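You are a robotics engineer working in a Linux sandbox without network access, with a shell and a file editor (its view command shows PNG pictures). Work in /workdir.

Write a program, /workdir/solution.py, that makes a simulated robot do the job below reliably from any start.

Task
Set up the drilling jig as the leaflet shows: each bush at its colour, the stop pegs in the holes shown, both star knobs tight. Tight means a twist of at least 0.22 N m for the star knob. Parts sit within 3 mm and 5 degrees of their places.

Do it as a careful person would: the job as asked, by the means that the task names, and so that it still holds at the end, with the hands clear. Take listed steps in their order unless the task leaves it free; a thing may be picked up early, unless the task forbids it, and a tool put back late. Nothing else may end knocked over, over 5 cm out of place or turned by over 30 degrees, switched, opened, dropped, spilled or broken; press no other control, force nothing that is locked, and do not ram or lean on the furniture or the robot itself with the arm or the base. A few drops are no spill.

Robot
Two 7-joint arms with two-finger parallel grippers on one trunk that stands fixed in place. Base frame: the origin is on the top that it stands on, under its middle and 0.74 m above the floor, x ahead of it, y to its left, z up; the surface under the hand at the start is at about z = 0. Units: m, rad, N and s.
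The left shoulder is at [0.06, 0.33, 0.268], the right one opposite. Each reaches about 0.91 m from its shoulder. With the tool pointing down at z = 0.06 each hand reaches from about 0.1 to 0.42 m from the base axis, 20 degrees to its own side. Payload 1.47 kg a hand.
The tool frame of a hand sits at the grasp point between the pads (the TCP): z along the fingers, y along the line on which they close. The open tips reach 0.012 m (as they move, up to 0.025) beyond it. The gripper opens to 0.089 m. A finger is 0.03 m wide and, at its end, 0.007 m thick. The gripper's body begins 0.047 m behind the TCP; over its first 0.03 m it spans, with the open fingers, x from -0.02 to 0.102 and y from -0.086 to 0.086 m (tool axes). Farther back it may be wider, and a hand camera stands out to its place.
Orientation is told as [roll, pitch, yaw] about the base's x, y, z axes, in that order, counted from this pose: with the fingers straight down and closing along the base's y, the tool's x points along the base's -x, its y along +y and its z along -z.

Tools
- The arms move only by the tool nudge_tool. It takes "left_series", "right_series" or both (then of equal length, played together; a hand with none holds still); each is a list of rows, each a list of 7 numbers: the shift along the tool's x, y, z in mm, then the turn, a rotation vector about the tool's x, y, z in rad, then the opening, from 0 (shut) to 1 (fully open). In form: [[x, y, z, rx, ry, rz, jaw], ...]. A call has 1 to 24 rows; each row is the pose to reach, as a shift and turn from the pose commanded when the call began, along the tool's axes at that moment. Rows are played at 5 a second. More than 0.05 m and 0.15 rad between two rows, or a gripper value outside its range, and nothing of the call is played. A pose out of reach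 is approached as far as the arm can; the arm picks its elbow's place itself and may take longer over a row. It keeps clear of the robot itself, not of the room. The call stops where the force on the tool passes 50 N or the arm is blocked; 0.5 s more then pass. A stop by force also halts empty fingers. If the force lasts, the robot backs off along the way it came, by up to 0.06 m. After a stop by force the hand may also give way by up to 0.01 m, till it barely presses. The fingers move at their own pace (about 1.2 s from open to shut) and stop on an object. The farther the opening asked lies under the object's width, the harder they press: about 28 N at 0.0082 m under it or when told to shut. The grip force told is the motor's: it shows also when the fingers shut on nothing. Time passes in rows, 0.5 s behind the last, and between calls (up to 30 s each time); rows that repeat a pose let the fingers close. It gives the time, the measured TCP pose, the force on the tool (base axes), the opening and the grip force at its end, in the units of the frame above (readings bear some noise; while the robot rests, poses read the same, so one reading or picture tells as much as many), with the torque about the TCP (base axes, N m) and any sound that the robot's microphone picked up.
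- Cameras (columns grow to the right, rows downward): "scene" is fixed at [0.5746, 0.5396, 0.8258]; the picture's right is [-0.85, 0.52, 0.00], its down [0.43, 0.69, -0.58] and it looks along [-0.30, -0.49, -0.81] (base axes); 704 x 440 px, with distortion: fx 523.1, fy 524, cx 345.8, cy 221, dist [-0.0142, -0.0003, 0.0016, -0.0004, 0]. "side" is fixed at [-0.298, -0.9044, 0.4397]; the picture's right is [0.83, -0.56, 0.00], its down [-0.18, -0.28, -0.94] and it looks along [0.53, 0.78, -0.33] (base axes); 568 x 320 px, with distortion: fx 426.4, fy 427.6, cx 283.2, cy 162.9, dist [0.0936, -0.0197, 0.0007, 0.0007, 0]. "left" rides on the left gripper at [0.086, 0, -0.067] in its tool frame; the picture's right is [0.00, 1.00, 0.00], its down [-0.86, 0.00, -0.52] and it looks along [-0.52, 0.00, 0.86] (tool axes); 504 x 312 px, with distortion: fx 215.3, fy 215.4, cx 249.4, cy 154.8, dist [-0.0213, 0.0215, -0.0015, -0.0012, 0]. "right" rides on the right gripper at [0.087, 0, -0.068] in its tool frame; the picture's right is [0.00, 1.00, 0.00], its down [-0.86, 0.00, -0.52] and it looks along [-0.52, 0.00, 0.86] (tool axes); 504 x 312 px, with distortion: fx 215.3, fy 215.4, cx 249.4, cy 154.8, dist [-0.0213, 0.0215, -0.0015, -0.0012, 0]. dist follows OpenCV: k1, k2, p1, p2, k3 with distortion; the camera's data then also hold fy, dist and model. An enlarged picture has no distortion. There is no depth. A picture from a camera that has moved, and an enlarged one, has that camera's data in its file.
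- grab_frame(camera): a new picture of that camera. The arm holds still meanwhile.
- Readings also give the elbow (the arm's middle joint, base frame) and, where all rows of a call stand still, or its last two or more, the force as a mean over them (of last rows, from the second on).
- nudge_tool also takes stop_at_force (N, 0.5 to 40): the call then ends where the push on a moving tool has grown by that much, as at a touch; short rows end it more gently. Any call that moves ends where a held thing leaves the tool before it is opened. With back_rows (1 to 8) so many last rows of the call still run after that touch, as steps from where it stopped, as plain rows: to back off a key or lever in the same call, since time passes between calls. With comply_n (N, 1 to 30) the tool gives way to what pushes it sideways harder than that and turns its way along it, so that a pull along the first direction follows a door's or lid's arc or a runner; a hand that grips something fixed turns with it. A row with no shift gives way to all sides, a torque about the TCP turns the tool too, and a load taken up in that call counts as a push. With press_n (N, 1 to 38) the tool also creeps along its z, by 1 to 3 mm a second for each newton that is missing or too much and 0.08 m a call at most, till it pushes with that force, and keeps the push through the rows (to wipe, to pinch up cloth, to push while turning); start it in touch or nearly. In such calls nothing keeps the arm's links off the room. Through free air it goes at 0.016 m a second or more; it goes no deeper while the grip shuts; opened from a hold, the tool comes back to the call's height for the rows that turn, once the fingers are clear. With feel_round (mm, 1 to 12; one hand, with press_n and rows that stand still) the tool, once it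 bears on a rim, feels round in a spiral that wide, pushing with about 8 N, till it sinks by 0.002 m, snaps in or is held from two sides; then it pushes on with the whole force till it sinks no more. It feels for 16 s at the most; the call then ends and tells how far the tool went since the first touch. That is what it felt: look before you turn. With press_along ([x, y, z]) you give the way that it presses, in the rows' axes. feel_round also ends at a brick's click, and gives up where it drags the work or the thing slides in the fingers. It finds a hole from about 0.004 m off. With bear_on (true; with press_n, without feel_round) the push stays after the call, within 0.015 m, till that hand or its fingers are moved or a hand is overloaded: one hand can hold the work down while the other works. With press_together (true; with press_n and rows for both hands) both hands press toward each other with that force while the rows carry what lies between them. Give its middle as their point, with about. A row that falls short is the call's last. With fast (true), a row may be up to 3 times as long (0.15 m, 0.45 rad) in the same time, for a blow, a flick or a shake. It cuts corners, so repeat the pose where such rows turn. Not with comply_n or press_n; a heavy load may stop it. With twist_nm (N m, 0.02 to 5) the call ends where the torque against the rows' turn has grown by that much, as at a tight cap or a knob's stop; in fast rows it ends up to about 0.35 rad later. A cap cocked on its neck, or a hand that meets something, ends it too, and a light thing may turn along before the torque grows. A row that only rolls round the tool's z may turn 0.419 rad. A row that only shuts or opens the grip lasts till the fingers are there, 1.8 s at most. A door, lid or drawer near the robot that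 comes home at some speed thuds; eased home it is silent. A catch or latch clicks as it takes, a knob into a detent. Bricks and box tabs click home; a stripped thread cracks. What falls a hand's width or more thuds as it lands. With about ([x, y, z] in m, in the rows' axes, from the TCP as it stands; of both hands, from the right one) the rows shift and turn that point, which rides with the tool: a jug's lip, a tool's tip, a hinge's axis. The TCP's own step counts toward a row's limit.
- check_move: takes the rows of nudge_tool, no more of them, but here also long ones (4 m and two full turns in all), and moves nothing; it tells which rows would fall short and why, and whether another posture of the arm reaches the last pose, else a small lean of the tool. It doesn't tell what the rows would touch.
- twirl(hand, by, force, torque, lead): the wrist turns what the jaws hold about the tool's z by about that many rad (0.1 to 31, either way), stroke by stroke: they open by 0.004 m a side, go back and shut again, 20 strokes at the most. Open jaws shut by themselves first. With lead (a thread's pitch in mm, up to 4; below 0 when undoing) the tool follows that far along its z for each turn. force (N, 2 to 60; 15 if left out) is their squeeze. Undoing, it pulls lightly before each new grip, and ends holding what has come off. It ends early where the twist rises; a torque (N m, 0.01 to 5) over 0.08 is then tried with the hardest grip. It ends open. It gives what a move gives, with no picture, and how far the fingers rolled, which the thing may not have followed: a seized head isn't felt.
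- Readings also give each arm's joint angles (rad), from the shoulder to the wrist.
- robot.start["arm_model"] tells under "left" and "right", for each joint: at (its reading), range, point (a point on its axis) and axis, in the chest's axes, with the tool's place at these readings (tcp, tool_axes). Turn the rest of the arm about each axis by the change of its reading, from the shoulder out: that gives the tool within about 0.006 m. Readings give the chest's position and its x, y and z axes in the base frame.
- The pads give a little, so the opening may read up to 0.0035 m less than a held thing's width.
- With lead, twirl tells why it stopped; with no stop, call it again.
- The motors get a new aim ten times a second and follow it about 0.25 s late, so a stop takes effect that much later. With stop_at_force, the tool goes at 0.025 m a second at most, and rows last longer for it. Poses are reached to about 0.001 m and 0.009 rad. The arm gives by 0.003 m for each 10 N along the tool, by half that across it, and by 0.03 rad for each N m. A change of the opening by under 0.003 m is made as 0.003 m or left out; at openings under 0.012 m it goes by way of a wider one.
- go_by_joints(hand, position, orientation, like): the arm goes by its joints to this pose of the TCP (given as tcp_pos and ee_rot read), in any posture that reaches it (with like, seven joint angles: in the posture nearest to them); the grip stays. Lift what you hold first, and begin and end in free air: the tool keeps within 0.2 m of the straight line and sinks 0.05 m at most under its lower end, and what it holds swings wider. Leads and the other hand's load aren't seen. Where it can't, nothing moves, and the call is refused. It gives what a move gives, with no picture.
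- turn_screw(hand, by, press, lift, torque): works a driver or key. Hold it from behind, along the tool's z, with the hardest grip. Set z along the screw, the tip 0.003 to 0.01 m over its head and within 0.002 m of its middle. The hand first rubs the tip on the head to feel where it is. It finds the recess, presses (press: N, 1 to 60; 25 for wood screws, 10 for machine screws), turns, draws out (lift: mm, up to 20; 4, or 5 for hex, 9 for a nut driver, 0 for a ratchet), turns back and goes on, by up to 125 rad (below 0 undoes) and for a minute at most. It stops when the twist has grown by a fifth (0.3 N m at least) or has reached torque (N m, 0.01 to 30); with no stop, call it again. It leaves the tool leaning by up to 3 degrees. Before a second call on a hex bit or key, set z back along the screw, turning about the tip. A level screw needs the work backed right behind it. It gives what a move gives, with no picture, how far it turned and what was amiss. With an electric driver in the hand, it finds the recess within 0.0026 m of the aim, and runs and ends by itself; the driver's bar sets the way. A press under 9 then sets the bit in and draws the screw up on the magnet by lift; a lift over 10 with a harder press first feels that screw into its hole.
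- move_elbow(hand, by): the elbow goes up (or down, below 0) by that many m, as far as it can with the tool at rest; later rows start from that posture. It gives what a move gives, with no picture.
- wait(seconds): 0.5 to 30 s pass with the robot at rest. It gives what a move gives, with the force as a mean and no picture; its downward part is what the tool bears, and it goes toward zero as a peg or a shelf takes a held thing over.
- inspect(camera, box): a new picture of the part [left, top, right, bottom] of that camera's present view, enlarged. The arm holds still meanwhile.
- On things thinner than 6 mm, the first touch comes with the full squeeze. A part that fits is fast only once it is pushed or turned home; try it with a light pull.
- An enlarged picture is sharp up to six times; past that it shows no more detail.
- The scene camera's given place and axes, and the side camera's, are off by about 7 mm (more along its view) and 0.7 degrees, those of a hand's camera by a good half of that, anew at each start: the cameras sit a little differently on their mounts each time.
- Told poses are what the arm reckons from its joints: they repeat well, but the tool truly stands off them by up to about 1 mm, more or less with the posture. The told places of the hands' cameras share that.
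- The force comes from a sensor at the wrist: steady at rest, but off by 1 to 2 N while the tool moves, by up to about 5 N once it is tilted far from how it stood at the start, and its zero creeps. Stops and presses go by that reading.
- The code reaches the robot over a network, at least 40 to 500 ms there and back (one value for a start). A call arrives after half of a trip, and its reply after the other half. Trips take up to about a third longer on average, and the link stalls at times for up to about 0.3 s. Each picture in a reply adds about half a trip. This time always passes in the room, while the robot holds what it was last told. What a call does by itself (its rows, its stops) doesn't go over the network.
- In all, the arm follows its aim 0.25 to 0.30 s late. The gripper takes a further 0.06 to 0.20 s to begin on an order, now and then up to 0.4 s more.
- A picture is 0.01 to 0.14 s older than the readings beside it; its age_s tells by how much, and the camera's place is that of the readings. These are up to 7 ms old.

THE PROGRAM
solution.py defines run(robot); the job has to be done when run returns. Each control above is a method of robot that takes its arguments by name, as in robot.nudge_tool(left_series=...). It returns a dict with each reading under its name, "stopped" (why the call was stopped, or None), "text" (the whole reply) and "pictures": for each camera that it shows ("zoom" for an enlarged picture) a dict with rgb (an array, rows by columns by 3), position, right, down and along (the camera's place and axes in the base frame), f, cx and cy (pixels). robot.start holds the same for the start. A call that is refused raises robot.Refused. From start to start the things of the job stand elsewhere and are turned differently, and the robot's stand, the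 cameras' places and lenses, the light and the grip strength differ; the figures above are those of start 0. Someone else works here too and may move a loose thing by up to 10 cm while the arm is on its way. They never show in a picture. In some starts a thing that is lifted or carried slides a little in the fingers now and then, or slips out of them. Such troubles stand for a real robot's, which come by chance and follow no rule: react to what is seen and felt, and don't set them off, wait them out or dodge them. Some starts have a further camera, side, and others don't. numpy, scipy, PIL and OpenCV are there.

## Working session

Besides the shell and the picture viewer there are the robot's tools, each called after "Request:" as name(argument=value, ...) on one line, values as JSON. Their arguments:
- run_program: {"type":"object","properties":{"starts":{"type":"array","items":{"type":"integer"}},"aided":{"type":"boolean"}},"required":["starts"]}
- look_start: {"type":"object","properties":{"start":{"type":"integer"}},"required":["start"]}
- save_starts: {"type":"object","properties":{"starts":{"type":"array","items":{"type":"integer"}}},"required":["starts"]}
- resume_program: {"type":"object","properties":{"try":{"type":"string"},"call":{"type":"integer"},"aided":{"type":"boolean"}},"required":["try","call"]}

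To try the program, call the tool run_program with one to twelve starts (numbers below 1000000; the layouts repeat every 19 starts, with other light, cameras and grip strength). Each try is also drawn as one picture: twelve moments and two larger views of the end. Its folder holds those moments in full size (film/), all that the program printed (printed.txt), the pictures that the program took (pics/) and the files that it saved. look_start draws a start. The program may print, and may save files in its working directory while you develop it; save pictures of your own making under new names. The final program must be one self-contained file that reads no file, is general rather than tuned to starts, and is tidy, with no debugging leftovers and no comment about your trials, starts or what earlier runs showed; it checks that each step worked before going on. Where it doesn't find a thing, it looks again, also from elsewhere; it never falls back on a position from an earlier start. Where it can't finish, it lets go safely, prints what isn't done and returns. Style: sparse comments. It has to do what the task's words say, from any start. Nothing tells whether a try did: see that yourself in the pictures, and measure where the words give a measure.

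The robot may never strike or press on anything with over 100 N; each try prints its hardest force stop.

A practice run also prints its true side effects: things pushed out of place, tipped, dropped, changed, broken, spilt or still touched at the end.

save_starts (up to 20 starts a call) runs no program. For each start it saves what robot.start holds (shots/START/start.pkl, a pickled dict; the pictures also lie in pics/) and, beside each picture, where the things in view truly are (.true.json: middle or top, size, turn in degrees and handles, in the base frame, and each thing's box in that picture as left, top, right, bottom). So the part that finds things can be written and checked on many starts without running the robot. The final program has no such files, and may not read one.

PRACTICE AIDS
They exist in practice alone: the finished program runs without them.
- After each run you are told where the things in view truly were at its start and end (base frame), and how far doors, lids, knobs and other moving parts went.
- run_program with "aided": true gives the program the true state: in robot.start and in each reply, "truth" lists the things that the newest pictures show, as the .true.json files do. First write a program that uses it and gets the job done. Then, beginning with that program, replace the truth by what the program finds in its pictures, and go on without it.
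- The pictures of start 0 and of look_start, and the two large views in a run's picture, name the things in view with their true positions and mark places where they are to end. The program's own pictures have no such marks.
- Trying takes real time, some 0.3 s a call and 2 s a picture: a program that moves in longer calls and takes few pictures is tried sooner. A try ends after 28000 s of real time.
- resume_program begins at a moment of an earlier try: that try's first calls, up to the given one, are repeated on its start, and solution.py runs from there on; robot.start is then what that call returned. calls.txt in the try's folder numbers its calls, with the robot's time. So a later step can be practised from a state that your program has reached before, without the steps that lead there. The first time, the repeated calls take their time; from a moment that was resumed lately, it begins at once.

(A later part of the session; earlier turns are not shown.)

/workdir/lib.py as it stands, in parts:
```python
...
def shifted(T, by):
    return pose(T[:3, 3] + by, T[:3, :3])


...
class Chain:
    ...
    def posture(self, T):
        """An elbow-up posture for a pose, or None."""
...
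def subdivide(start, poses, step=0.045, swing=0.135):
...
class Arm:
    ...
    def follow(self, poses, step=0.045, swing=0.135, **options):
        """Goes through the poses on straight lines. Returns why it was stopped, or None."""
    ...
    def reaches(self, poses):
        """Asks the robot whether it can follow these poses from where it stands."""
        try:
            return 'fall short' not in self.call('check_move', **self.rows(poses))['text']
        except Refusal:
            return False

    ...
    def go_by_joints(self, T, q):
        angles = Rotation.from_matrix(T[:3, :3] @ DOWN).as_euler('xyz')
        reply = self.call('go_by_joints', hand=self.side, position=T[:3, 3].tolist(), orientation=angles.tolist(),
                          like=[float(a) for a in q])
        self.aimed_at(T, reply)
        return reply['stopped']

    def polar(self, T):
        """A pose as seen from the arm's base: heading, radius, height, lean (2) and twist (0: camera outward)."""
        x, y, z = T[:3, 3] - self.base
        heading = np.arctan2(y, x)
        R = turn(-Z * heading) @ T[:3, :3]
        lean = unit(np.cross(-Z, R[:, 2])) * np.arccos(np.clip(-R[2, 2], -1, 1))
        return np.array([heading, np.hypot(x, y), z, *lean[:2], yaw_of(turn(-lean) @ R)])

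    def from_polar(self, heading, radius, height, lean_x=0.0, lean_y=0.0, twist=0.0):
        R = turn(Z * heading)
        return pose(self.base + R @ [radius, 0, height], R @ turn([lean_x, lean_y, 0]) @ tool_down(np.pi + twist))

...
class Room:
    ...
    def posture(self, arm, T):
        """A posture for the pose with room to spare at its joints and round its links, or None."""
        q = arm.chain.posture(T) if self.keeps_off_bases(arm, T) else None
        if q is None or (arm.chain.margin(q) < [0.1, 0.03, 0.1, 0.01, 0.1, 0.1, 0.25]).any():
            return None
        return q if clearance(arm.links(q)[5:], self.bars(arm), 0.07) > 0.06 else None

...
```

```bash
cd /workdir && grep -n 'refused' runs/032_start238/log.txt | head -5; grep -n 'meeting' runs/032_start238/log.txt; n=$(grep -n 'meeting' runs/032_start238/log.txt | head -1 | cut -d: -f1); sed -n "$((n-14)),$((n+40))p" runs/032_start238/log.txt | cut -c1-260; for r in runs/*/log.txt; do c=$(grep -c 'refused' $r); [ $c -gt 0 ] && echo $r $c; done | tail -50
```

```text
324:   !! refused go_by_joints go_by_joints was refused: it found no way there; nothing moved
735:   !! refused go_by_joints go_by_joints was refused: it found no way there; nothing moved
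736:   !! refused go_by_joints go_by_joints was refused: it found no way there; nothing moved
737:   !! refused go_by_joints go_by_joints was refused: it found no way there; nothing moved
738:   !! refused go_by_joints go_by_joints was refused: it found no way there; nothing moved
726:meeting 0.78 [0.26  0.801 0.024] [ 0.03   0.012 -1.848]
   #447 l nudge_tool 3.1s t=832.9 13 {'stop_at_force': 5} p [305.  196.2  44.6] F [ 0.6 -0.2  0.6] gap 52.5 
   #448 l nudge_tool 2.2s t=834.8 2  p [304.6 196.3  44.7] F [-0.1 -0.5  0.2] gap 38.1 
   #449 l picture 100 pick.note_hold zoom 1.0
hold bar 0.91 0.94 [-0.383 -0.428 -0.038] [ 0.066 -0.04   0.049]
   #451 l nudge_tool 3.0s t=838.4 5 {'stop_at_force': 35} p [304.9 196.7  95.2] F [-0.1 -0.5 -2.9] gap 38.1 
   #452 l nudge_tool 1.3s t=839.8 3  p [305.1 196.8 134.8] F [ 0.5 -0.4 -3.1] gap 38.1 
   #453 l go_by_joints 3.3s t=843.2 0  p [298.3  13.1 274.7] F [ 1.1  1.7 -0.2] gap 38.1 q [ 0.36 -0.4  -0.01  2.88  1.85  1.35  0.68] 
   #454 r go_by_joints 3.1s t=846.8 0  p [ 301.6 -105.3  324.8] F [ 1.8  0.1 -0.1] gap 88.8 q [-0.1  -0.61 -0.01  2.89  1.49  1.66 -2.24] 
   #456 r nudge_tool 1.3s t=848.7 2  p [ 301.4 -105.1  324.8] F [ 1.7  0.1 -0.1] gap 68.0 
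   #457 l picture 101 hand_over.has_slid zoom 1.0
worth 129.2 129.2 0.93 0.93
held bar 0.93 [-0.013 -0.031 -0.051] [ 0.133 -0.165  0.06 ] across 0.06 along -0.02
   #458 l picture 102 advance.hand_over zoom 1.0
   #459 r picture 103 advance.hand_over zoom 1.1
meeting 0.78 [0.26  0.801 0.024] [ 0.03   0.012 -1.848]
marks ('red', 'yellow', 'green', 'blue') 0.64 0.16
   #460 r nudge_tool 3.3s t=855.4 9 {'stop_at_force': 5} p [299.7 -23.6 324.6] F [ 1.7  0.1 -0.3] gap 49.9 
   #461 r nudge_tool 1.6s t=857.2 2  p [299.3 -23.9 324.8] F [ 0.3 -0.2  0.8] gap 38.4 
   #462 l nudge_tool 1.4s t=858.9 2  p [298.8  12.8 274.9] F [1.2 1.9 3. ] gap 49.6 
   #463 l nudge_tool 3.3s t=862.9 8 {'stop_at_force': 8} p [298.9  92.4 274.3] F [1.3 1.5 2.8] gap 49.6 
   #464 r picture 104 hand_over.note_hold zoom 1.0
hold bar 0.73 0.75 [-1.25  -0.087 -0.018] [-0.241 -0.323  0.304]
   #465 l go_by_joints 2.5s t=866.1 0  p [199.6 330.  559.8] F [ 0.1 -0.4  0.7] gap 49.6 q [ 0.   -0.7  -0.    1.57  0.    2.27  0.01] 
   !! refused go_by_joints go_by_joints was refused: it found no way there; nothing moved
   !! refused go_by_joints go_by_joints was refused: it found no way there; nothing moved
   !! refused go_by_joints go_by_joints was refused: it found no way there; nothing moved
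   !! refused go_by_joints go_by_joints was refused: it found no way there; nothing moved
   !! refused go_by_joints go_by_joints was refused: it found no way there; nothing moved
   !! refused go_by_joints go_by_joints was refused: it found no way there; nothing moved
   !! refused go_by_joints go_by_joints was refused: it found no way there; nothing moved
   !! refused go_by_joints go_by_joints was refused: it found no way there; nothing moved
   !! refused go_by_joints go_by_joints was refused: it found no way there; nothing moved
TROUBLE there is no place to set the guide bar down
   #466 l wait 1.1s t=872.2 0 {'seconds': 0.7} p [199.8 330.1 559.8] F [ 0.2 -0.5  0.7] gap 49.6 
   #467 l nudge_tool 1.0s t=873.4 2  p [199.8 330.1 559.8] F [ 0.2 -0.4  0.7] gap 49.6 
   #468 r wait 1.1s t=874.9 0 {'seconds': 0.7} p [299.8 -24.4 324.2] F [ 1.7  0.  -0.1] gap 38.1 
   #469 r nudge_tool 0.9s t=876.1 2  p [299.5 -24.3 323.7] F [1.6 0.  0. ] gap 38.1 
STEP bar (10, 0, 48) 11
   !! refused go_by_joints go_by_joints was refused: it found no way there; nothing moved
   !! refused go_by_joints go_by_joints was refused: it found no way there; nothing moved
   !! refused go_by_joints go_by_joints was refused: it found no way there; nothing moved
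   !! refused go_by_joints go_by_joints was refused: it found no way there; nothing moved
   !! refused go_by_joints go_by_joints was refused: it found no way there; nothing moved
   !! refused go_by_joints go_by_joints was refused: it found no way there; nothing moved
   !! refused go_by_joints go_by_joints was refused: it found no way there; nothing moved
   !! refused go_by_joints go_by_joints was refused: it found no way there; nothing moved
   !! refused go_by_joints go_by_joints was refused: it found no way there; nothing moved
TROUBLE there is no place to set the guide bar down
   #470 l wait 1.2s t=882.0 0 {'seconds': 0.7} p [199.7 330.1 559.8] F [ 0.1 -0.5  0.7] gap 49.6 
   #471 l nudge_tool 1.0s t=883.2 2  p [199.7 330.1 559.8] F [ 0.2 -0.4  0.7] gap 49.6 
   #472 r wait 1.1s t=884.7 0 {'seconds': 0.7} p [299.5 -24.3 323.8] F [1.5 0.  0. ] gap 38.1 
   #473 r nudge_tool 1.1s t=885.9 2  p [299.5 -24.3 323.2] F [ 1.6  0.  -0.2] gap 38.1 
STEP bar (10, 0, 48) 12
   !! refused go_by_joints go_by_joints was refused: it found no way there; nothing moved
   !! refused go_by_joints go_by_joints was refused: it found no way there; nothing moved
runs/015_start100/log.txt 6
runs/015_start112/log.txt 7
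runs/015_start113/log.txt 3
runs/016_start97/log.txt 15
runs/020_start119/log.txt 1
runs/021_start141/log.txt 3
runs/022_start155/log.txt 5
runs/022_start158/log.txt 1
runs/022_start163/log.txt 35
runs/022_start168/log.txt 6
runs/022_start169/log.txt 4
runs/024_start176/log.txt 1
runs/024_start179/log.txt 2
runs/024_start180/log.txt 1
runs/024_start189/log.txt 16
runs/025_start195/log.txt 1
runs/025_start196/log.txt 1
runs/026_start191/log.txt 1
runs/026_start199/log.txt 2
runs/027_start238/log.txt 1
runs/028_start252/log.txt 1
runs/028_start255/log.txt 4
runs/031_start273/log.txt 1
runs/032_start238/log.txt 96
runs/032_start286/log.txt 1
runs/032_start290/log.txt 3
```

```bash
cd /workdir && grep -h 'refused' runs/02[4-9]*/log.txt runs/03*/log.txt | cut -c1-300 | sed 's/[0-9.]\+/N/g' | sort | uniq -c | sort -rn | head
```

```text
    132    !! refused go_by_joints go_by_joints was refused: it found no way there; nothing moved
```

```bash
cd /workdir && for r in 022_start163 024_start189 028_start255 032_start290 022_start168 022_start155 024_start179; do echo "== $r"; grep -B2 -A1 'refused' runs/$r/log.txt | cut -c1-190 | uniq -c | head -32; done
```

```text
== 022_start163
      1    #242 r go_by_joints 2.3s t=370.3 0  p [ 84.6 135.5 340.3] F [-0.8  0.3  0.1] gap 48.0 q [ 1.42 -0.04  0.1   1.77  0.    1.42  0.01] 
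      1    #243 r nudge_tool 1.0s t=371.5 6  p [ 85.7 135.2 258.7] F [-0.8  0.5 -0.6] gap 48.0 q [ 1.4  -0.03  0.11  1.99  0.    1.19  0.01] right hand out of reach, approached as far as the arm can
      4    !! refused go_by_joints go_by_joints was refused: it found no way there; nothing moved
      1 TROUBLE no grip on the riser block can be reached
      1 --
      1    #254 r go_by_joints 2.1s t=389.9 0  p [ 84.5 135.6 339.5] F [-0.8 -0.1 -0.5] gap 48.0 q [ 1.47 -0.04  0.05  1.76  0.    1.42  0.01] 
      1    #255 r nudge_tool 1.1s t=391.1 6  p [ 85.4 135.3 260.1] F [-0.5  0.2 -0.3] gap 48.0 q [ 1.45 -0.03  0.07  1.98  0.    1.19  0.01] right hand out of reach, approached as far as the arm can
      8    !! refused go_by_joints go_by_joints was refused: it found no way there; nothing moved
      1    #257 r nudge_tool 0.8s t=393.1 2  p [ 85.4 133.9 340.4] F [-0.2  0.6 -0.4] gap 48.0 
      1 --
      1    #270 r go_by_joints 2.1s t=413.8 0  p [ 84.  135.4 339.4] F [-0.1  0.1 -0.5] gap 48.0 q [ 1.42 -0.04  0.1   1.77  0.    1.42  0.01] 
      1    #271 r nudge_tool 1.0s t=415.0 6  p [ 85.  135.3 260.7] F [-0.8  0.  -0.8] gap 48.0 q [ 1.4  -0.03  0.12  1.98  0.    1.19  0.01] right hand out of reach, approached as far as the arm can
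      7    !! refused go_by_joints go_by_joints was refused: it found no way there; nothing moved
      1    #272 r go_by_joints 1.2s t=417.4 0  p [ 83.7 111.2 150.3] F [-0.2  0.1 -0.4] gap 48.0 q [ 1.48 -0.15  0.04  2.56 -0.    0.43  0.02] 
      1 --
      1    #659 r nudge_tool 1.6s t=905.3 3  p [194.6 -70.4  86.3] F [ 0.1 -0.3 -1. ] gap 21.2 
      1    #661 r nudge_tool 1.4s t=906.5 2  p [194.5 -70.5 149.7] F [-0.2  0.1 -0.9] gap 21.2 
      1    !! refused go_by_joints go_by_joints was refused: it found no way there; nothing moved
      1    #663 r nudge_tool 1.0s t=907.6 1  p [194.6 -70.3 149.6] F [ 0.1 -0.6 -1. ] gap 21.2 
      1    !! refused go_by_joints go_by_joints was refused: it found no way there; nothing moved
      1    #665 r nudge_tool 0.9s t=908.7 1  p [194.6 -70.3 149.6] F [-0.1 -0.6 -0.8] gap 21.2 
      1    !! refused go_by_joints go_by_joints was refused: it found no way there; nothing moved
      1    #667 r nudge_tool 0.9s t=909.7 1  p [194.6 -70.3 149.6] F [-0.2 -0.4 -1.2] gap 21.2 
      1    !! refused go_by_joints go_by_joints was refused: it found no way there; nothing moved
      1    #669 r nudge_tool 0.9s t=910.7 1  p [194.6 -70.3 149.6] F [-0.3 -0.5 -1.1] gap 21.2 
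      1    !! refused go_by_joints go_by_joints was refused: it found no way there; nothing moved
      1    #671 r nudge_tool 0.9s t=911.7 1  p [194.6 -70.3 149.6] F [-0.2 -0.9 -0.8] gap 21.2 
      1    !! refused go_by_joints go_by_joints was refused: it found no way there; nothing moved
      1    #673 r nudge_tool 0.9s t=912.6 1  p [194.6 -70.3 149.6] F [-0.2 -0.5 -1.1] gap 21.2 
      1    !! refused go_by_joints go_by_joints was refused: it found no way there; nothing moved
      1    #675 r nudge_tool 0.9s t=913.6 1  p [194.6 -70.3 149.6] F [-0.4 -0.4 -0.9] gap 21.2 
      1    !! refused go_by_joints go_by_joints was refused: it found no way there; nothing moved
== 024_start189
      1    #430 r nudge_tool 0.7s t=917.0 2  p [ 223.7 -211.7  150.4] F [ 0.3 -0.4  0.5] gap 64.8 
      1    #431 r go_by_joints 1.3s t=919.5 0  p [ 199.8 -329.9  560.3] F [-0.3 -0.1  0.4] gap 64.8 q [ 0.   -0.7  -0.    1.57  0.    2.27  0.  ] 
      4    !! refused go_by_joints go_by_joints was refused: it found no way there; nothing moved
      1    #432 r go_by_joints 1.3s t=923.9 0  p [ 211.1 -215.5  149.7] F [ 0.5 -0.2  0.3] gap 64.8 q [ 0.6  -0.87  0.    2.93  0.04  1.22  0.24] 
      1 --
      1    #453 r nudge_tool 0.5s t=956.0 2  p [ 212.  -215.7  149.8] F [-0.2 -0.2  0.5] gap 64.8 
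      1    #454 r go_by_joints 1.1s t=958.8 0  p [ 200.2 -330.5  560. ] F [-0.1 -0.3  0.3] gap 64.8 q [-0.   -0.7  -0.    1.57  0.    2.27  0.  ] 
      4    !! refused go_by_joints go_by_joints was refused: it found no way there; nothing moved
      1    #455 r go_by_joints 1.1s t=963.1 0  p [ 212.  -215.7  150. ] F [ 0.2 -0.4  0.1] gap 64.8 q [ 0.61 -0.86 -0.    2.92  0.04  1.22  0.24] 
      1 --
      1    #476 r nudge_tool 0.5s t=995.9 2  p [ 213.1 -214.8  150.5] F [ 0.  -0.5  0.4] gap 64.8 
      1    #477 r go_by_joints 1.0s t=998.5 0  p [ 199.9 -330.2  559.5] F [-0.1  0.  -0.2] gap 64.8 q [ 0.   -0.7  -0.    1.57  0.    2.27  0.  ] 
      4    !! refused go_by_joints go_by_joints was refused: it found no way there; nothing moved
      1    #478 r go_by_joints 1.1s t=1002.8 0  p [ 211.7 -215.6  149.5] F [ 0.2 -0.4  0.1] gap 64.8 q [ 0.61 -0.86 -0.    2.92  0.04  1.22  0.24] 
      1 --
      1    #499 r nudge_tool 0.5s t=1035.4 2  p [ 212.3 -215.3  149.8] F [ 0.4 -0.5 -0.3] gap 64.8 
      1    #500 r go_by_joints 1.1s t=1038.0 0  p [ 199.7 -329.6  560. ] F [ 0.  -0.3  0. ] gap 64.8 q [ 0.   -0.7   0.    1.57  0.    2.27  0.  ] 
      4    !! refused go_by_joints go_by_joints was refused: it found no way there; nothing moved
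      1    #501 r go_by_joints 1.3s t=1042.3 0  p [ 211.8 -215.5  150.2] F [ 0.5 -0.7  0. ] gap 64.8 q [ 0.61 -0.86 -0.    2.92  0.04  1.22  0.24] 
== 028_start255
      1    #571 r go_by_joints 2.3s t=1234.0 0  p [ 200.  -330.1  559.3] F [-0.1  0.3 -0.3] gap 69.7 q [-0.   -0.7   0.    1.57  0.    2.27  0.  ] 
      1    #572 l go_by_joints 1.3s t=1236.1 0  p [303.6 154.  311.9] F [ 0.4  0.9 -0.2] gap 69.7 q [ 0.61 -0.61  0.02  2.35  0.01  1.41  0.57] 
      4    !! refused go_by_joints go_by_joints was refused: it found no way there; nothing moved
      1    #573 l go_by_joints 1.2s t=1239.3 0  p [200.  329.6 559.9] F [-0.2  1.  -0.4] gap 69.7 q [ 0.   -0.7  -0.    1.57  0.    2.27  0.  ] 
== 032_start290
      1 plans riser 11 0.16 r g0.00 lean0.00 gap50 r0.485 tw0.7 | 0.16 r g0.00 lean0.00 gap50 r0.485 tw-0.9 | 0.36 r g0.23 lean0.00 gap50 r0.479 tw0.7
      1    #117 r nudge_tool 0.4s t=263.9 1  p [ 310.3 -374.5  149.7] F [ 0.2  0.2 -0.5] gap 88.8 
      1    !! refused go_by_joints go_by_joints was refused: it found no way there; nothing moved
      1    #119 r nudge_tool 0.5s t=265.1 1  p [ 310.3 -374.5  149.7] F [ 0.2  0.1 -0.4] gap 88.8 
      1 --
      1 FOUND bar 0.7 [265.533 -34.128  17.556] tilt 148 yaw 0
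      1    #225 r go_by_joints 2.4s t=419.3 0  p [ 199.6 -330.   559.8] F [ 0.1 -0.2 -0.5] gap 65.9 q [ 0.   -0.7  -0.    1.57  0.    2.27  0.  ] 
      1    !! refused go_by_joints go_by_joints was refused: it found no way there; nothing moved
      1    #226 l go_by_joints 1.4s t=422.1 0  p [368.1  49.1 164.9] F [-0.2  0.2  0.2] gap 45.6 q [ 0.68 -0.09  0.05  2.34  0.    0.9   0.39] 
      1 --
      1 base 0.98 [ 0.107 -0.087  0.039] -0.03
      1 >> seen riser 0.82 0.72 [-0.023  0.002 -0.012] 0.2 0.1
      1    !! refused go_by_joints go_by_joints was refused: it found no way there; nothing moved
      1    #372 l nudge_tool 4.7s t=658.1 11 {'stop_at_force': 8} p [367.5  47.6 379.9] F [-0.2  0.   0.1] gap 49.9 
== 022_start168
      1 candidates red [(0.61, [404.0, -39.0, 35.0])]
      1    #97 l go_by_joints 3.3s t=189.5 0  p [200.  330.  560.4] F [ 0.   0.2 -0.2] gap 88.8 q [ 0.   -0.7   0.    1.57 -0.    2.27 -0.  ] 
      2    !! refused go_by_joints go_by_joints was refused: it found no way there; nothing moved
      1    #98 r go_by_joints 1.8s t=192.1 0  p [403.7 -38.6 159.3] F [ 0.  -0.1 -0.4] gap 88.8 q [0.61 0.02 0.09 2.22 0.   0.9  0.4 ] 
      1 --
      1       truth [([411.0, -124.0, 24.0], 0), ([345.0, -52.0, 16.0], 0)]
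      1    #103 r go_by_joints 2.0s t=201.1 0  p [ 200.2 -330.2  560. ] F [ 0.  -0.2 -0.2] gap 88.8 q [ 0.   -0.7  -0.    1.57  0.    2.27  0.  ] 
      1    !! refused go_by_joints go_by_joints was refused: it found no way there; nothing moved
      1    #104 l go_by_joints 1.5s t=203.7 0  p [355.5  26.8 135.8] F [0.1 0.2 0. ] gap 88.8 q [ 0.71 -0.02  0.09  2.35  0.    0.82  0.4 ] 
      1 --
      1    #790 r nudge_tool 1.5s t=1225.9 3  p [302.7  32.3  67. ] F [ 0.2 -0.2 -1.1] gap 21.2 
      1    #792 r nudge_tool 1.9s t=1227.8 4  p [302.7  31.9 220.3] F [ 0.2  0.1 -1.1] gap 21.2 
      2    !! refused go_by_joints go_by_joints was refused: it found no way there; nothing moved
      1    #793 r go_by_joints 6.7s t=1233.2 0  p [353.9 277.8 143.8] F [ 0.   0.  -0.8] gap 21.2 q [ 1.21  1.02  0.03  0.73 -0.3   1.53 -1.12] 
      1 --
      1    #1050 l nudge_tool 1.0s t=1540.0 2  p [257.8 173.3 111.2] F [-0.2 -0.8 -0.8] gap 21.6 
      1    #1052 l nudge_tool 0.9s t=1542.0 1  p [257.4 173.5 149.6] F [-0.4 -0.9 -0.8] gap 21.6 
      1    !! refused go_by_joints go_by_joints was refused: it found no way there; nothing moved
      1    #1054 l nudge_tool 0.8s t=1543.1 1  p [257.8 173.5 150.3] F [-0.3 -0.8 -0.8] gap 21.6 
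== 022_start155
      1       tried washer 0.16 0.03 [ -1.383 335.271  24.075] 0
      1 plans washer 64 0.13 l g0.00 lean0.00 gap38 r0.218 tw0.2 | 0.13 l g0.00 lean0.00 gap38 r0.218 tw-0.0 | 0.36 l g0.23 lean0.00 gap38 r0.211 tw-0.6
      5    !! refused go_by_joints go_by_joints was refused: it found no way there; nothing moved
      1    #549 l go_by_joints 4.7s t=935.3 0  p [285.1 337.3 114.8] F [-0.2  0.3  0. ] gap 12.3 q [-0.04 -0.77  0.01  3.01  0.01  0.9  -0.04] 
== 024_start179
      1    #481 l nudge_tool 1.0s t=1091.3 2  p [ 249.9 -163.7   73.2] F [-1.9  0.4  1.7] gap 21.1 
      1    #483 l nudge_tool 1.1s t=1092.8 2  p [ 249.9 -163.   149.8] F [-2.2  0.6  1.4] gap 21.1 
      2    !! refused go_by_joints go_by_joints was refused: it found no way there; nothing moved
      1    #484 l go_by_joints 5.0s t=1097.9 0  p [315.8 139.9 144.1] F [0.5 0.3 1.1] gap 21.1 q [ 0.76 -0.25  0.01  2.54 -0.23  1.04 -0.67] 
```

```bash
cd /workdir && sed -n 463,468p runs/032_start238/calls.txt | cut -c1-400; grep -n 'refused\|Refused' runs/032_start238/calls.txt | head -8 | cut -c1-400; ls runs/032_start238 | head -20
```

```text
463 862.9 s nudge_tool
464 863.2 s grab_frame
465 866.1 s go_by_joints
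466 872.2 s wait
467 873.4 s nudge_tool
468 874.9 s wait
calls.txt
err.pkl
film
film.png
log.txt
pics
printed.txt
shots.seq
solution.py
```

```bash
cd /workdir && cat src/40_eyes.py
```

```text
# ---------------------------------------------------------------- looking round

COUNTS = {'holder': 1, 'bar': 1, 'washer': 2, 'fence': 1, 'riser': 2, 'knob': 2, **dict.fromkeys(BORES, 1), 'peg': 2}
RIVALS = ('yellow', 'peg', 'knob', 'washer')
SEEN, SURE = 0.42, 0.66


def cube(point, half):
    return point + half * np.array(list(itertools.product((-1, 1), repeat=3)))


def stout(solids):
    """Without the studs and pins, which other parts may sit on."""
    return [s for s in solids if not s.round or s.half[0] > 4.5 * MM]


def calibrate(views, T):
    """The camera's error on its mount and the plate's pose, from pictures of the plate taken from all round."""
    shape, mount = SHAPES['plate'], np.eye(4)

    def changed(x):
        return mount @ pose(x[:3] * MM, turn(x[3:6] * MM)), moved_by(T, np.r_[x[6:8], 0, 0, 0, x[8]] * MM)

    def misses(x):
        tried, plate = changed(x)
        out = [x * 0.02]
        for view, points, pixels, normal, weight in found:
            view.mount = tried
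            out.append(((view.project(apply(plate, points)) - pixels) * normal).sum(1) * weight)
        return np.concatenate(out)

    for reach in (0.008, 0.003, 0.001, 0.001):
        found = []
        for view in views:
            view.mount = mount
            points, pixels, normal, dark = visible_edges(view, shape, fit([view], shape, T, (5, 5, 5, 0.3, 0.3, 1), reach)[0])
            if len(points):
                offset, weight = match_edges(view, pixels, normal, dark, 2.0)
                found.append((view, points, pixels + offset[:, None] * normal, normal, weight))
        best = least_squares(misses, np.zeros(9), loss='soft_l1', f_scale=0.5)
        mount, T = changed(best.x)
    return mount, T, np.median(np.abs(best.fun))


def marks_of(view, T):
    """The bar's pose with its colour marks toward its -x, and their order from its +y: None if unclear, () if blank."""
    readings = []
    for way in (T, T @ flat_pose(0, 0, 0, np.pi)):
        points = apply(way, np.array([[(x, y + dy, 14) for x in (-16, -14) for dy in (-7, 0, 7)] for _, y in BUSH_HOLES]) * MM)
        shares = {c: np.prod(look_up(view, paint_map(view, c), points), axis=0).mean(1) for c in BORES}
        readings += [(np.mean([shares[c][i] for i, c in enumerate(order)]), order, way) for order in itertools.permutations(BORES)]
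    best, second = sorted(readings, key=lambda r: -r[0])[:2]
    log('marks', best[1], round(best[0], 2), round(best[0] - second[0], 2))
    return best[2] if best[0] - second[0] > 0.12 else T, best[1] if best[0] > 0.78 else () if best[0] < 0.03 else None


class Eyes:
    """Finds the things on the bench and keeps the room's list of them."""

    def __init__(self, room):
        self.room, self.wide, self.after_fall = room, [], False

    def overview(self, arm, point, distances=(0.36, 0.44, 0.3), **options):
        if not any(self.room.go_to_see(arm, point, d, **options) for d in distances):
            return None
        view = arm.look()
        if arm.hue is None:
            arm.hue = view.hue = bench_hue(view)
        return view

    def find_plate(self):
        room = self.room
        for y, arm in itertools.product((0.0, 0.15, -0.15), room.arms[::-1]):
            view = self.overview(arm, np.array([0.28, y, 0]), (0.48, 0.54))
            found = scan(view, 'plate', grid((0.3, 0.05), 0.2, 0.4, step_for('plate')), []) if view else []
            for _, T in sorted(found, key=lambda g: -g[0])[:2]:
                T, score = judge([view], 'plate', T, 0.012, 5)
                if score > 0.55:
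                    room.plate = Thing('plate', flat_pose(*T[:2, 3], 0, yaw_of(T)), score)
                    room.things.append(room.plate)
                    return
        raise Trouble('the base plate was not found')

    def learn_camera(self, arm):
        room, plate, views = self.room, self.room.plate, []
        self.overview(arm, plate.middle - 0.08 * X)
        for distance in (1.0, 1.3):
            for yaw, pitch, d, y in ((0, 0.2, 0.19, 0.08), (0, 0.2, 0.19, -0.08), (1.57, 0, 0.22, 0), (1.57, 0.54, 0.34, 0),
                                     (3.14, 0.3, 0.19, 0.08), (3.14, 0.3, 0.19, -0.08), (-1.57, 0, 0.22, 0), (-1.57, 0.5, 0.3, 0)):
                if room.go_to_see(arm, apply(plate.T, [0, y, PLATE_TOP * MM]), d * distance,
                                  lambda back, R: abs(wrap(yaw_of(R) - np.pi - yaw)), pitches=(pitch,)):
                    views.append(arm.look(apply(plate.T, plate.shape.hull * 1.05)))
            if len(views) >= 5:
                arm.align(views)
                arm.mount, arm.plate, miss = calibrate(views, plate.T)
                log('calibrated', arm.side, len(views), arm.mount[:3, 3] * 1e3, np.degrees(turn_of(arm.mount[:3, :3])), arm.plate[:3, 3] * 1e3, np.degrees(yaw_of(arm.plate)), miss)
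                if miss < 0.6:
                    plate.T = arm.plate
                    return
        raise Trouble(f'the {arm.side} camera could not be lined up with the plate')

    def find_leaflet(self):
        room = self.room
        for (y, x), arm in itertools.product(((0, -0.5), (0.08, -0.3), (-0.08, -0.65)), room.by_nearness(room.plate.middle)):
            view = self.overview(arm, apply(room.plate.T, [0.22, y, 0.14]), (0.4, 0.46), pitches=(0.0, -0.2),
                                 cost=lambda back, R: np.linalg.norm(back - [x, 0, 0.85]), screened=False)
            spots = grid(apply(room.plate.T, [0.23, 0, 0]), 0.1, 0.18, 0.008).reshape(-1, 3)
            for _, T in guesses(view, 'leaflet', spots, 0.008) if view else []:
                T, score = judge([view], 'leaflet', T, 0.012)
                log('leaflet', apply(T, [0.0965, 0, 0]), np.degrees(yaw_of(T)) - 90, score)
                if score > 0.5:
                    room.leaflet = T
                    return
        raise Trouble('the leaflet was not found')

    def read_leaflet(self):
        """The holes that the leaflet's view from above shows pegs in."""
        room, expected = self.room, self.room.leaflet @ PLAN
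        for (x, distance), arm in itertools.product(((-0.6, 0.3), (-0.4, 0.36), (-0.75, 0.42)), room.by_nearness(expected[:3, 3])):
            if room.go_to_see(arm, expected[:3, 3], distance, lambda back, R: np.linalg.norm(back - [x, 0, 0.8]), pitches=(0.0, -0.2)):
                view = arm.look(apply(expected, SHAPES['plan'].hull * 1.4))
                T, score = fit([view], SHAPES['plan'], expected, (6, 6, 3, 1, 1, 2), 0.009, axes=expected[:3, :3])
                discs = np.array([ring(4, 0, hole, n=8)[:, :3] for hole in PEG_HOLES]) * PLAN_SCALE
                tones, seen = look_up(view, tones_of(view), apply(T, discs))
                blueness = tones[..., 1].mean(1)
                order = np.argsort(blueness)
                log('plan', score, (inv(expected) @ T)[:3, 3] * 1e3, blueness)
                if score > 0.6 and seen.all() and blueness[order[2]] - blueness[order[1]] > 0.15:
                    return [PEG_HOLES[i] for i in sorted(order[:2])]
        raise Trouble('the leaflet could not be read')

    def slabs(self):
        """What a part may lie on."""
        room = self.room
        bare = [s for s in room.fixtures() if not s.round] * self.after_fall
        return bare + [t.solids()[0] for t in room.things if t.kind in ('plate', 'holder') or (t.kind == 'bar' and t.fitted)]

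    def ground(self, spots):
        """The spots, raised to about where a part would rest on a slab or in its holes."""
        spots = np.array(spots)
        for slab in self.slabs():
            over = slab.distance(spots * [1, 1, 0] + Z * slab.T[2, 3]) < 0
            spots[over, 2] = np.maximum(spots[over, 2], slab.T[2, 3] + slab.half[2] - 0.007)
        return spots

    def sinking(self, kind, T):
        """How far a part lies above the surface, or the seat in a hole, that it is nearest to."""
        middle, levels = apply(T, SHAPES[kind].middle), [0.0]
        if kind in STAND_HEIGHTS and (kind not in self.room.stands or clearance(middle[None], self.room.stands[kind]) < 0.015):
            levels.append(STAND_HEIGHTS[kind] * MM)
        for slab in self.slabs():
            if slab.distance(np.r_[middle[:2], slab.T[2, 3]]) < 0.01:
                top = slab.T[2, 3] + slab.half[2]
                levels += [top, top - SHANKS.get(kind, 0) * MM * (T[2, 2] > 0.95)]
        return min(apply(T, SHAPES[kind].hull)[:, 2].min() - np.array(levels), key=abs)

    def screens(self, without):
        return self.room.low(without) + self.room.tall() + self.room.bases

    def refine(self, views, kind, guess, reach, without=(), leaning=False):
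        """A part's fitted pose and score; one that rests on something is preferred."""
        shape, screens = SHAPES[kind], self.screens(without)
        T, score = judge(views, kind, guess, reach, 8, screens, leaning)
        shown, whole = (len(visible_edges(views[-1], shape, T, s)[0]) for s in (screens, ()))
        rested, least = [], 0.85 * score * (self.sinking(kind, T) > -1.5 * MM)
        for start, width in [(T, 1.5 * MM)] * (not leaning) + [(guess, 3 * MM)] * bool(kind == 'fence' and abs(guess[2, 2]) < 0.5):
            above, ray = self.sinking(kind, start), apply(start, shape.middle) - views[-1].T[:3, 3]
            if above < 4 * MM:
                rested.append(judge(views, kind, shifted(start, -ray * above / ray[2]), width, 0, screens))
        T, score = max((f for f in rested if f[1] >= least), key=lambda f: f[1], default=(T, 0.9 * score))
        return T, score * min(1.0, 2 * shown / max(whole, 1))

    def is_free(self, kind, T, without=()):
        room, middle = self.room, apply(T, SHAPES[kind].middle)
        solids = stout(self.screens(without)) + room.fixtures() * (kind not in STAND_HEIGHTS)
        twin = any(np.linalg.norm(t.middle - middle) < 0.008 for t in room.all_of(kind) if t not in without)
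        return clearance(middle[None], solids) > (-1 if kind == 'washer' else 4) * MM and not twin

    def identify(self, view, sought, point, radius, without=()):
        """The sought part, or one like it, that a close picture shows near the point; or None."""
        found = []
        for stances, kind in [(RESTS, kind) for kind in (RIVALS if sought in RIVALS else (sought,))] + [(LEANS, sought)]:
            enough = 0.8 if sought == 'bar' else SURE
            if stances is LEANS and (not self.after_fall or any(t.score > (enough if t.kind == sought else 0.5) for t in found)):
                break
            step = max(step_for(kind) * 0.55, radius / 16)
            spots = self.ground(grid(point, radius, radius, step)).reshape(-1, 3)
            tried = guesses(view, kind, spots, step, stances)
            for merit, T in [g for g in tried if g[0] > 0.7 * tried[0][0]][:6]:
                T, score = self.refine([view], kind, T, 2 * step, without, stances is LEANS and abs(T[2, 2]) > 0.01)
                log('      tried', kind, round(merit, 2), round(score, 2), apply(T, SHAPES[kind].middle) * 1e3, round(np.degrees(tilt_of(T))))
                score *= 1.0 if T[2, 2] > 0.9 and stances is RESTS else 0.88
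                if score > SEEN and self.is_free(kind, T, without):
                    found.append(Thing(kind, T, score))
        best = max(found, key=lambda t: t.score, default=None)
        return self.oriented(view, best, without) if best and sought == 'bar' else best

    def oriented(self, view, bar, without):
        """The bar with its ends and faces told apart, or None. Its holes also fit when they are out of step."""
        T, score = max((self.refine([view], 'bar', bar.T @ pose(Y * y), 3 * MM, without, tilt_of(bar.T) > 0.01)
                        for y in (-0.072, -0.036, 0.036, 0.072)), key=lambda f: f[1])
        if score > bar.score + 0.07:
            bar = Thing('bar', T, score)
        bar.T, bar.marks = marks_of(view, bar.T)
        if tilt_of(bar.T) > 1:
            return bar if bar.score > 0.5 else None
        if bar.marks == () and self.after_fall and bar.score > 0.6:
            return Thing('bar', bar.T @ BAR_FLIP, bar.score)
        return bar if bar.marks else None

    def come_close(self, point, radius, aside):
        """The arm whose camera now looks at the point from near by, or None."""
        for arm, distance in itertools.product(self.room.by_nearness(point), np.array([0.19, 0.3, 0.42]) + radius):
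            outward = turn(Z * aside) @ unit((point - arm.base) * [1, 1, 0])
            if self.room.go_to_see(arm, point, distance, lambda back, R: abs(back[2] - 0.9) - 0.3 * back @ outward,
                                   pitches=(-0.25, 0.0, 0.2, 0.4)):
                return arm
        return None

    def examine(self, kind, point, aside=0.0):
        """Takes a close look at a place where a part of this kind may be."""
        radius = SHAPES[kind].radius
        arm = self.come_close(point, radius, aside)
        return arm and self.identify(arm.look(cube(point, 0.85 * radius + 0.018)), kind, point, 0.02 + 0.1 * radius)

    def look_again(self, arm, thing):
        """Brings a part's pose up to date from where the hand hovers. Returns how far it has shifted and turned."""
        was, radius = thing.T, thing.shape.radius
        view = arm.look(cube(thing.middle, 0.85 * radius + 0.012))
        T, score = self.refine([view], thing.kind, was, 3 * MM, [thing])
        level, as_good = judge([view], thing.kind, was, 3 * MM, 0, self.screens([thing]))
        if as_good > max(score - 0.08, SEEN):
            T, score = level, max(score, as_good)
        if score < min(0.85 * thing.score, SURE):
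            other = self.identify(view, thing.kind, thing.middle, 0.025, [thing])
            if other and other.kind == thing.kind and other.score > score + 0.05:
                T, score = other.T, other.score
        log('again', thing.kind, round(score, 2), (T - was)[:3, 3] * 1e3, round(np.degrees(between(was, T)[1]), 1))
        if score < SEEN:
            # In the hand's shadow the paint may not show.
            T, edges = fit([view], thing.shape, was, (2, 2, 0, 0, 0, 2), 3 * MM, self.screens([thing]))
            if edges < 0.7:
                raise Trouble(f'the {thing.name} is no longer where it was')
        thing.T = marks_of(view, T)[0] if thing.kind == 'bar' else T
        return between(was, thing.T)

    def survey(self, turn_by=0.0):
        """Wide pictures of the whole bench."""
        self.wide = []
        for arm, side in zip(self.room.arms, (1, -1)):
            for x, y in ((-0.19, 0.14), (0.1, 0.14), (0.12, 0.45), (-0.19, 0.45)):
                point = apply(self.room.plate.T, [x, side * y, 0])
                self.glance(arm, np.maximum(point, [0.15, -9, 0]), turn_by)

    def glance(self, arm, point, turn_by=0.0):
        outward = turn(Z * turn_by) @ unit((point - arm.base) * [1, 1, 0])
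        view = self.overview(arm, point, cost=lambda back, R: 1 - back[2] + 0.15 * R[:, 0] @ -outward)
        self.wide += [view] * bool(view)
        return view

    def candidates(self, kind):
        room, found = self.room, []
        (near, far), (right, left) = BENCH
        spots = apply(room.plate.T, grid(((near + far) / 2, 0), (far - near) / 2, left, step_for(kind)))
        spots = self.ground(spots)
        known = room.low(room.all_of('plate') + room.all_of('holder')) + room.bases + POLE + room.card()
        known += room.fixtures() * (kind not in STAND_HEIGHTS)
        for view, stances in itertools.product(self.wide, [RESTS] + [LEANS] * (kind == 'bar' and self.after_fall)):
            found += [(merit, apply(T, SHAPES[kind].middle)) for merit, T in scan(view, kind, spots, known, stances)
                      if self.is_free(kind, T)]
        best = []
        for merit, point in sorted(found, key=lambda f: -f[0]):
            if merit > 0.2 and all(np.linalg.norm(point - other) > 0.012 + 0.3 * SHAPES[kind].radius for _, other in best):
                best.append((merit, point))
        log('candidates', kind, [(round(m, 2), (p * 1e3).round().tolist()) for m, p in best[:5]])
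        return [point for _, point in best[:6]] + self.hideouts() * (kind == 'washer' and self.after_fall)

    def hideouts(self):
        """Places where a wide picture does not tell a washer from what it lies on."""
        bars = [apply(bar.T, [0, y, 0.014]) for bar in self.room.all_of('bar') if bar.fitted for y in np.linspace(-0.1, 0.1, 6)]
        return [apply(base.T, [x, 0, 0.008]) for base in self.room.stands.get('washer', [])[:1] for x in (-0.022, 0.022)] + bars

    def missing(self):
        return [kind for kind, count in COUNTS.items() if len(self.room.all_of(kind)) < count]

    def note(self, thing):
        room = self.room
        room.things.append(thing)
        if thing.kind in ('bar', 'fence'):
            body = thing.solids()[0].surface(0.005)
            room.stands = {kind: solids for kind, solids in room.stands.items() if clearance(body, solids) > -5 * MM}
        log('FOUND', thing.kind, round(thing.score, 2), thing.middle * 1e3, 'tilt', round(np.degrees(tilt_of(thing.T))), 'yaw', round(np.degrees(yaw_of(thing.T))))
        if thing.kind == 'bar' and abs(thing.T[2, 3] - STAND_HEIGHTS['bar'] * MM) < 0.003 and 'bar' not in room.stands:
            room.stands['bar'] = [s.moved(thing.T) for s in BAR_REST]
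        pair = [t.T[:3, 3] for t in room.all_of('washer') if abs(t.T[2, 3] - 0.022) < 0.003]
        if thing.kind == 'washer' and len(pair) == 2:
            at = flat_pose(*np.mean(pair, axis=0)[:2], 0, np.arctan2(*(pair[1] - pair[0])[1::-1]))
            room.stands['washer'] = [s.moved(at) for s in WASHER_STAND]

    def confirmed(self, thing, aside, enough):
        """A doubtful find, or a part on its side, counts once a look from elsewhere agrees with it."""
        def is_plain(found):
            return found.score > SURE and abs(found.T[2, 2]) > 0.97

        if thing is None or is_plain(thing):
            return thing
        for turn_by in (1.7, -1.7)[:1 + (thing.score > SURE)]:
            again = self.examine(thing.kind, thing.middle, aside + turn_by)
            if again and is_plain(again):
                return again
            if again and again.kind == thing.kind and np.linalg.norm(again.middle - thing.middle) < 0.006 \
                    and thing.score + again.score > 2 * enough:
                return max(thing, again, key=lambda t: t.score)
        return None

    def pursue(self, aside=0.0, enough=0.53):
        """Follows up the wide pictures for each kind that is short."""
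        for kind in self.missing():
            for point in self.candidates(kind) if kind in self.missing() else []:
                if kind in self.missing() and clearance(point[None], stout(self.room.low())) > (-0.5 if kind == 'washer' else -2) * MM:
                    thing = self.confirmed(self.examine(kind, point, aside), aside, enough)
                    if thing and thing.kind in self.missing():
                        self.note(thing)

    def take_stock(self, near=None):
        """Looks for the parts that are short, first round a place where one was lost."""
        self.after_fall = near is not None
        for turn_by in (0.0, 2.0) if near is not None else ():
            if self.missing():
                self.wide = []
                any(self.glance(arm, near * [1, 1, 0] - short * X, turn_by) for short in (0, 0.1) for arm in self.room.by_nearness(near))
                self.pursue(turn_by)
        for turn_by, enough in ((0.0, 0.53), (1.4, 0.5), (-1.4, 0.45)):
            if self.missing():
                self.survey(turn_by)
                self.pursue(turn_by, enough)
```

```bash
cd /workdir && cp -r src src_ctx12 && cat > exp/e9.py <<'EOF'
def run(robot):
    np.set_printoptions(precision=3, suppress=True, linewidth=200)
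    pics = {s: robot.grab_frame(camera=s)['pictures'][s] for s in ('left', 'right')}
    state = dict(robot.start); state.update(robot.wait(seconds=0.5)); state['pictures'] = pics
    arm = Arm(robot, state, 'right'); arm.opening = 0.027
    def attempt(tag, T, q=None):
        q = arm.chain.posture(T) if q is None else q
        try:
            arm.go_by_joints(T, q); print(tag, 'ok', arm.T[:3, 3], arm.q); return True
        except Refusal as e:
            print(tag, 'refused', q); return False
    T0, q0 = arm.T, arm.q
    print(T0, q0, arm.polar(T0))
    def back():
        if not attempt('  back', T0, q0):
            print('rows back', arm.follow([T0]), arm.q)
    h, r, z, lx, ly, tw = arm.polar(T0)
    for tag, T in (('same+1cm', shifted(T0, Z * 0.01)), ('down in place', arm.from_polar(h, r, z, twist=tw)), ('down in place tw0', arm.from_polar(h, r, z)),
                   ('down low', arm.from_polar(h, r, 0.15, twist=tw)), ('down 0.22 aside', arm.from_polar(-0.2, 0.3, 0.22)),
                   ('down 0.15 aside', arm.from_polar(-0.2, 0.3, 0.15)), ('down .15 aside tw-1.5', arm.from_polar(-0.2, 0.3, 0.15, twist=-1.5)),
                   ('down .15 aside tw1.5', arm.from_polar(-0.2, 0.3, 0.15, twist=1.5)), ('park', arm.from_polar(0.0, 0.14, 0.56))):
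        if attempt(tag, T):
            back()
    T = arm.from_polar(h, r, z, twist=tw)
    print('reaches', arm.reaches(subdivide(arm.aim, [T], 0.1, 0.3)))
    print('rows', arm.follow([T]), arm.q, arm.T[:3, 3])
    attempt('after rows', arm.from_polar(-0.2, 0.3, 0.15))
EOF
cat > exp/nolog.py <<'EOF'
def log(*a): pass
def compare(*a): pass
EOF
./mk exp/nolog.py exp/e9.py
```

```text
2361 solution.py
```

Request:
resume_program(try="032_start238", call=465)

```text
start 238: the program ran to its end; ended at 900 s after 19 calls; force stops 1, the hardest at 132 N; side effects: jig bar is still touched; picture: runs/033_start238/film.png
truly, at the start (base frame, m): pinned fence middle [0.162, -0.193, 0.019], turned 14.0 degrees; red drill bush middle [0.398, -0.135, 0.022], turned -90.0 degrees; yellow drill bush middle [0.398, -0.055, 0.022], turned -90.0 degrees; green drill bush middle [0.59, -0.204, 0.013], turned -125.0 degrees; blue drill bush middle [0.499, -0.102, 0.013], turned 101.0 degrees; guide bar middle [0.38, 0.45, 0.027], turned -92.0 degrees; riser block middle [0.237, 0.227, 0.015], turned 88.0 degrees; wide washer middle [0.179, 0.474, 0.023], turned -92.0 degrees; brass stop peg middle [0.528, -0.29, 0.016], turned -148.0 degrees; riser block middle [0.131, 0.191, 0.015], turned -148.0 degrees; wide washer middle [0.178, 0.426, 0.023], turned -92.0 degrees; brass stop peg middle [0.357, -0.334, 0.016], turned 145.0 degrees; star knob middle [0.173, 0.005, 0.013], turned 107.0 degrees; star knob middle [0.247, -0.042, 0.013], turned -76.0 degrees; leaflet middle [0.591, 0.219, 0.133], turned -93.0 degrees; bush holder middle [0.422, -0.155, 0.011], turned -90.0 degrees
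truly, at the end (base frame, m): pinned fence middle [0.162, -0.193, 0.019], turned 14.0 degrees; red drill bush middle [0.398, -0.135, 0.022], turned -90.0 degrees; yellow drill bush middle [0.398, -0.055, 0.022], turned -90.0 degrees; green drill bush middle [0.59, -0.204, 0.013], turned -125.0 degrees; guide bar middle [0.328, -0.384, 0.129], turned -11.0 degrees; riser block middle [0.365, 0.249, 0.033], turned 88.0 degrees; wide washer middle [0.179, 0.474, 0.023], turned -92.0 degrees; brass stop peg middle [0.528, -0.29, 0.016], turned -148.0 degrees; riser block middle [0.365, 0.05, 0.033], turned -55.0 degrees; wide washer middle [0.178, 0.426, 0.023], turned -92.0 degrees; brass stop peg middle [0.357, -0.334, 0.016], turned 145.0 degrees; star knob middle [0.173, 0.005, 0.013], turned 107.0 degrees; star knob middle [0.247, -0.042, 0.013], turned -76.0 degrees; bush holder middle [0.422, -0.155, 0.011], turned -90.0 degrees
[[ 0.046  0.998  0.033  0.299]
 [-0.003 -0.033  0.999 -0.024]
 [ 0.999 -0.046  0.002  0.325]
 [ 0.     0.     0.     1.   ]] [ 0.068 -0.634  0.236  2.896  1.868  1.438 -2.229] [ 0.907  0.389  0.325  0.928 -1.27   0.585]
same+1cm ok [ 0.299 -0.024  0.334] [ 0.337 -0.641  0.002  2.88   1.81   1.285 -2.227]
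  back ok [ 0.3   -0.024  0.324] [ 0.077 -0.63   0.229  2.894  1.864  1.433 -2.232]
down in place refused [ 0.907 -0.306  0.     2.076  0.     1.372 -0.585]
down in place tw0 refused [ 0.907 -0.306  0.     2.076  0.     1.372  0.   ]
down low refused [ 0.907 -0.161 -0.     2.456  0.     0.847 -0.585]
down 0.22 aside ok [ 0.354 -0.39   0.22 ] [-0.197 -0.59  -0.003  2.595  0.     1.134  0.002]
  back ok [ 0.299 -0.023  0.324] [ 0.084 -0.634  0.225  2.896  1.866  1.429 -2.229]
down 0.15 aside refused [-0.2   -0.49   0.     2.738  0.     0.893  0.   ]
down .15 aside tw-1.5 refused [-0.2   -0.489  0.     2.738  0.     0.893  1.5  ]
down .15 aside tw1.5 ok [ 0.354 -0.39   0.15 ] [-0.206 -0.49   0.     2.74   0.009  0.89  -1.508]
  back ok [ 0.3   -0.024  0.325] [ 0.08  -0.634  0.225  2.894  1.861  1.428 -2.229]
park ok [ 0.2   -0.331  0.56 ] [-0.003 -0.698  0.002  1.564 -0.002  2.271 -0.002]
  back ok [ 0.3   -0.024  0.324] [ 0.077 -0.634  0.227  2.892  1.859  1.429 -2.227]
reaches True
rows None [-0.309 -0.606  0.913  2.054  0.473  1.494 -1.019] [ 0.3   -0.024  0.325]
after rows ok [ 0.354 -0.39   0.149] [-0.192 -0.489 -0.005  2.738 -0.007  0.892  0.005]
```

```bash
cd /workdir; tail -22 runs/033_start238/calls.txt | cut -c1-300; cat runs/033_start238/printed.txt | tail -5; ls runs/033_start238 runs/033_start238/film
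```

```text
458 851.5 s grab_frame
459 851.9 s inspect
460 856.3 s nudge_tool
461 858.4 s nudge_tool
462 860.0 s nudge_tool
463 864.0 s nudge_tool
464 864.3 s grab_frame
465 867.2 s go_by_joints
466 867.5 s grab_frame
467 868.0 s grab_frame
468 869.4 s wait
469 870.8 s go_by_joints
470 872.1 s go_by_joints
471 876.7 s go_by_joints
472 880.4 s go_by_joints
473 884.1 s go_by_joints
474 887.2 s go_by_joints
475 890.8 s go_by_joints
476 894.4 s go_by_joints
477 894.7 s check_move
478 897.9 s nudge_tool
479 900.0 s go_by_joints
park ok [ 0.2   -0.331  0.56 ] [-0.003 -0.698  0.002  1.564 -0.002  2.271 -0.002]
  back ok [ 0.3   -0.024  0.324] [ 0.077 -0.634  0.227  2.892  1.859  1.429 -2.227]
reaches True
rows None [-0.309 -0.606  0.913  2.054  0.473  1.494 -1.019] [ 0.3   -0.024  0.325]
after rows ok [ 0.354 -0.39   0.149] [-0.192 -0.489 -0.005  2.738 -0.007  0.892  0.005]
runs/033_start238:
calls.txt
film
film.png
pics
printed.txt
solution.py

runs/033_start238/film:
00_0s.png
01_26s.png
02_64s.png
03_94s.png
04_141s.png
05_211s.png
06_302s.png
07_374s.png
08_514s.png
09_634s.png
10_827s.png
11_900s.png
```

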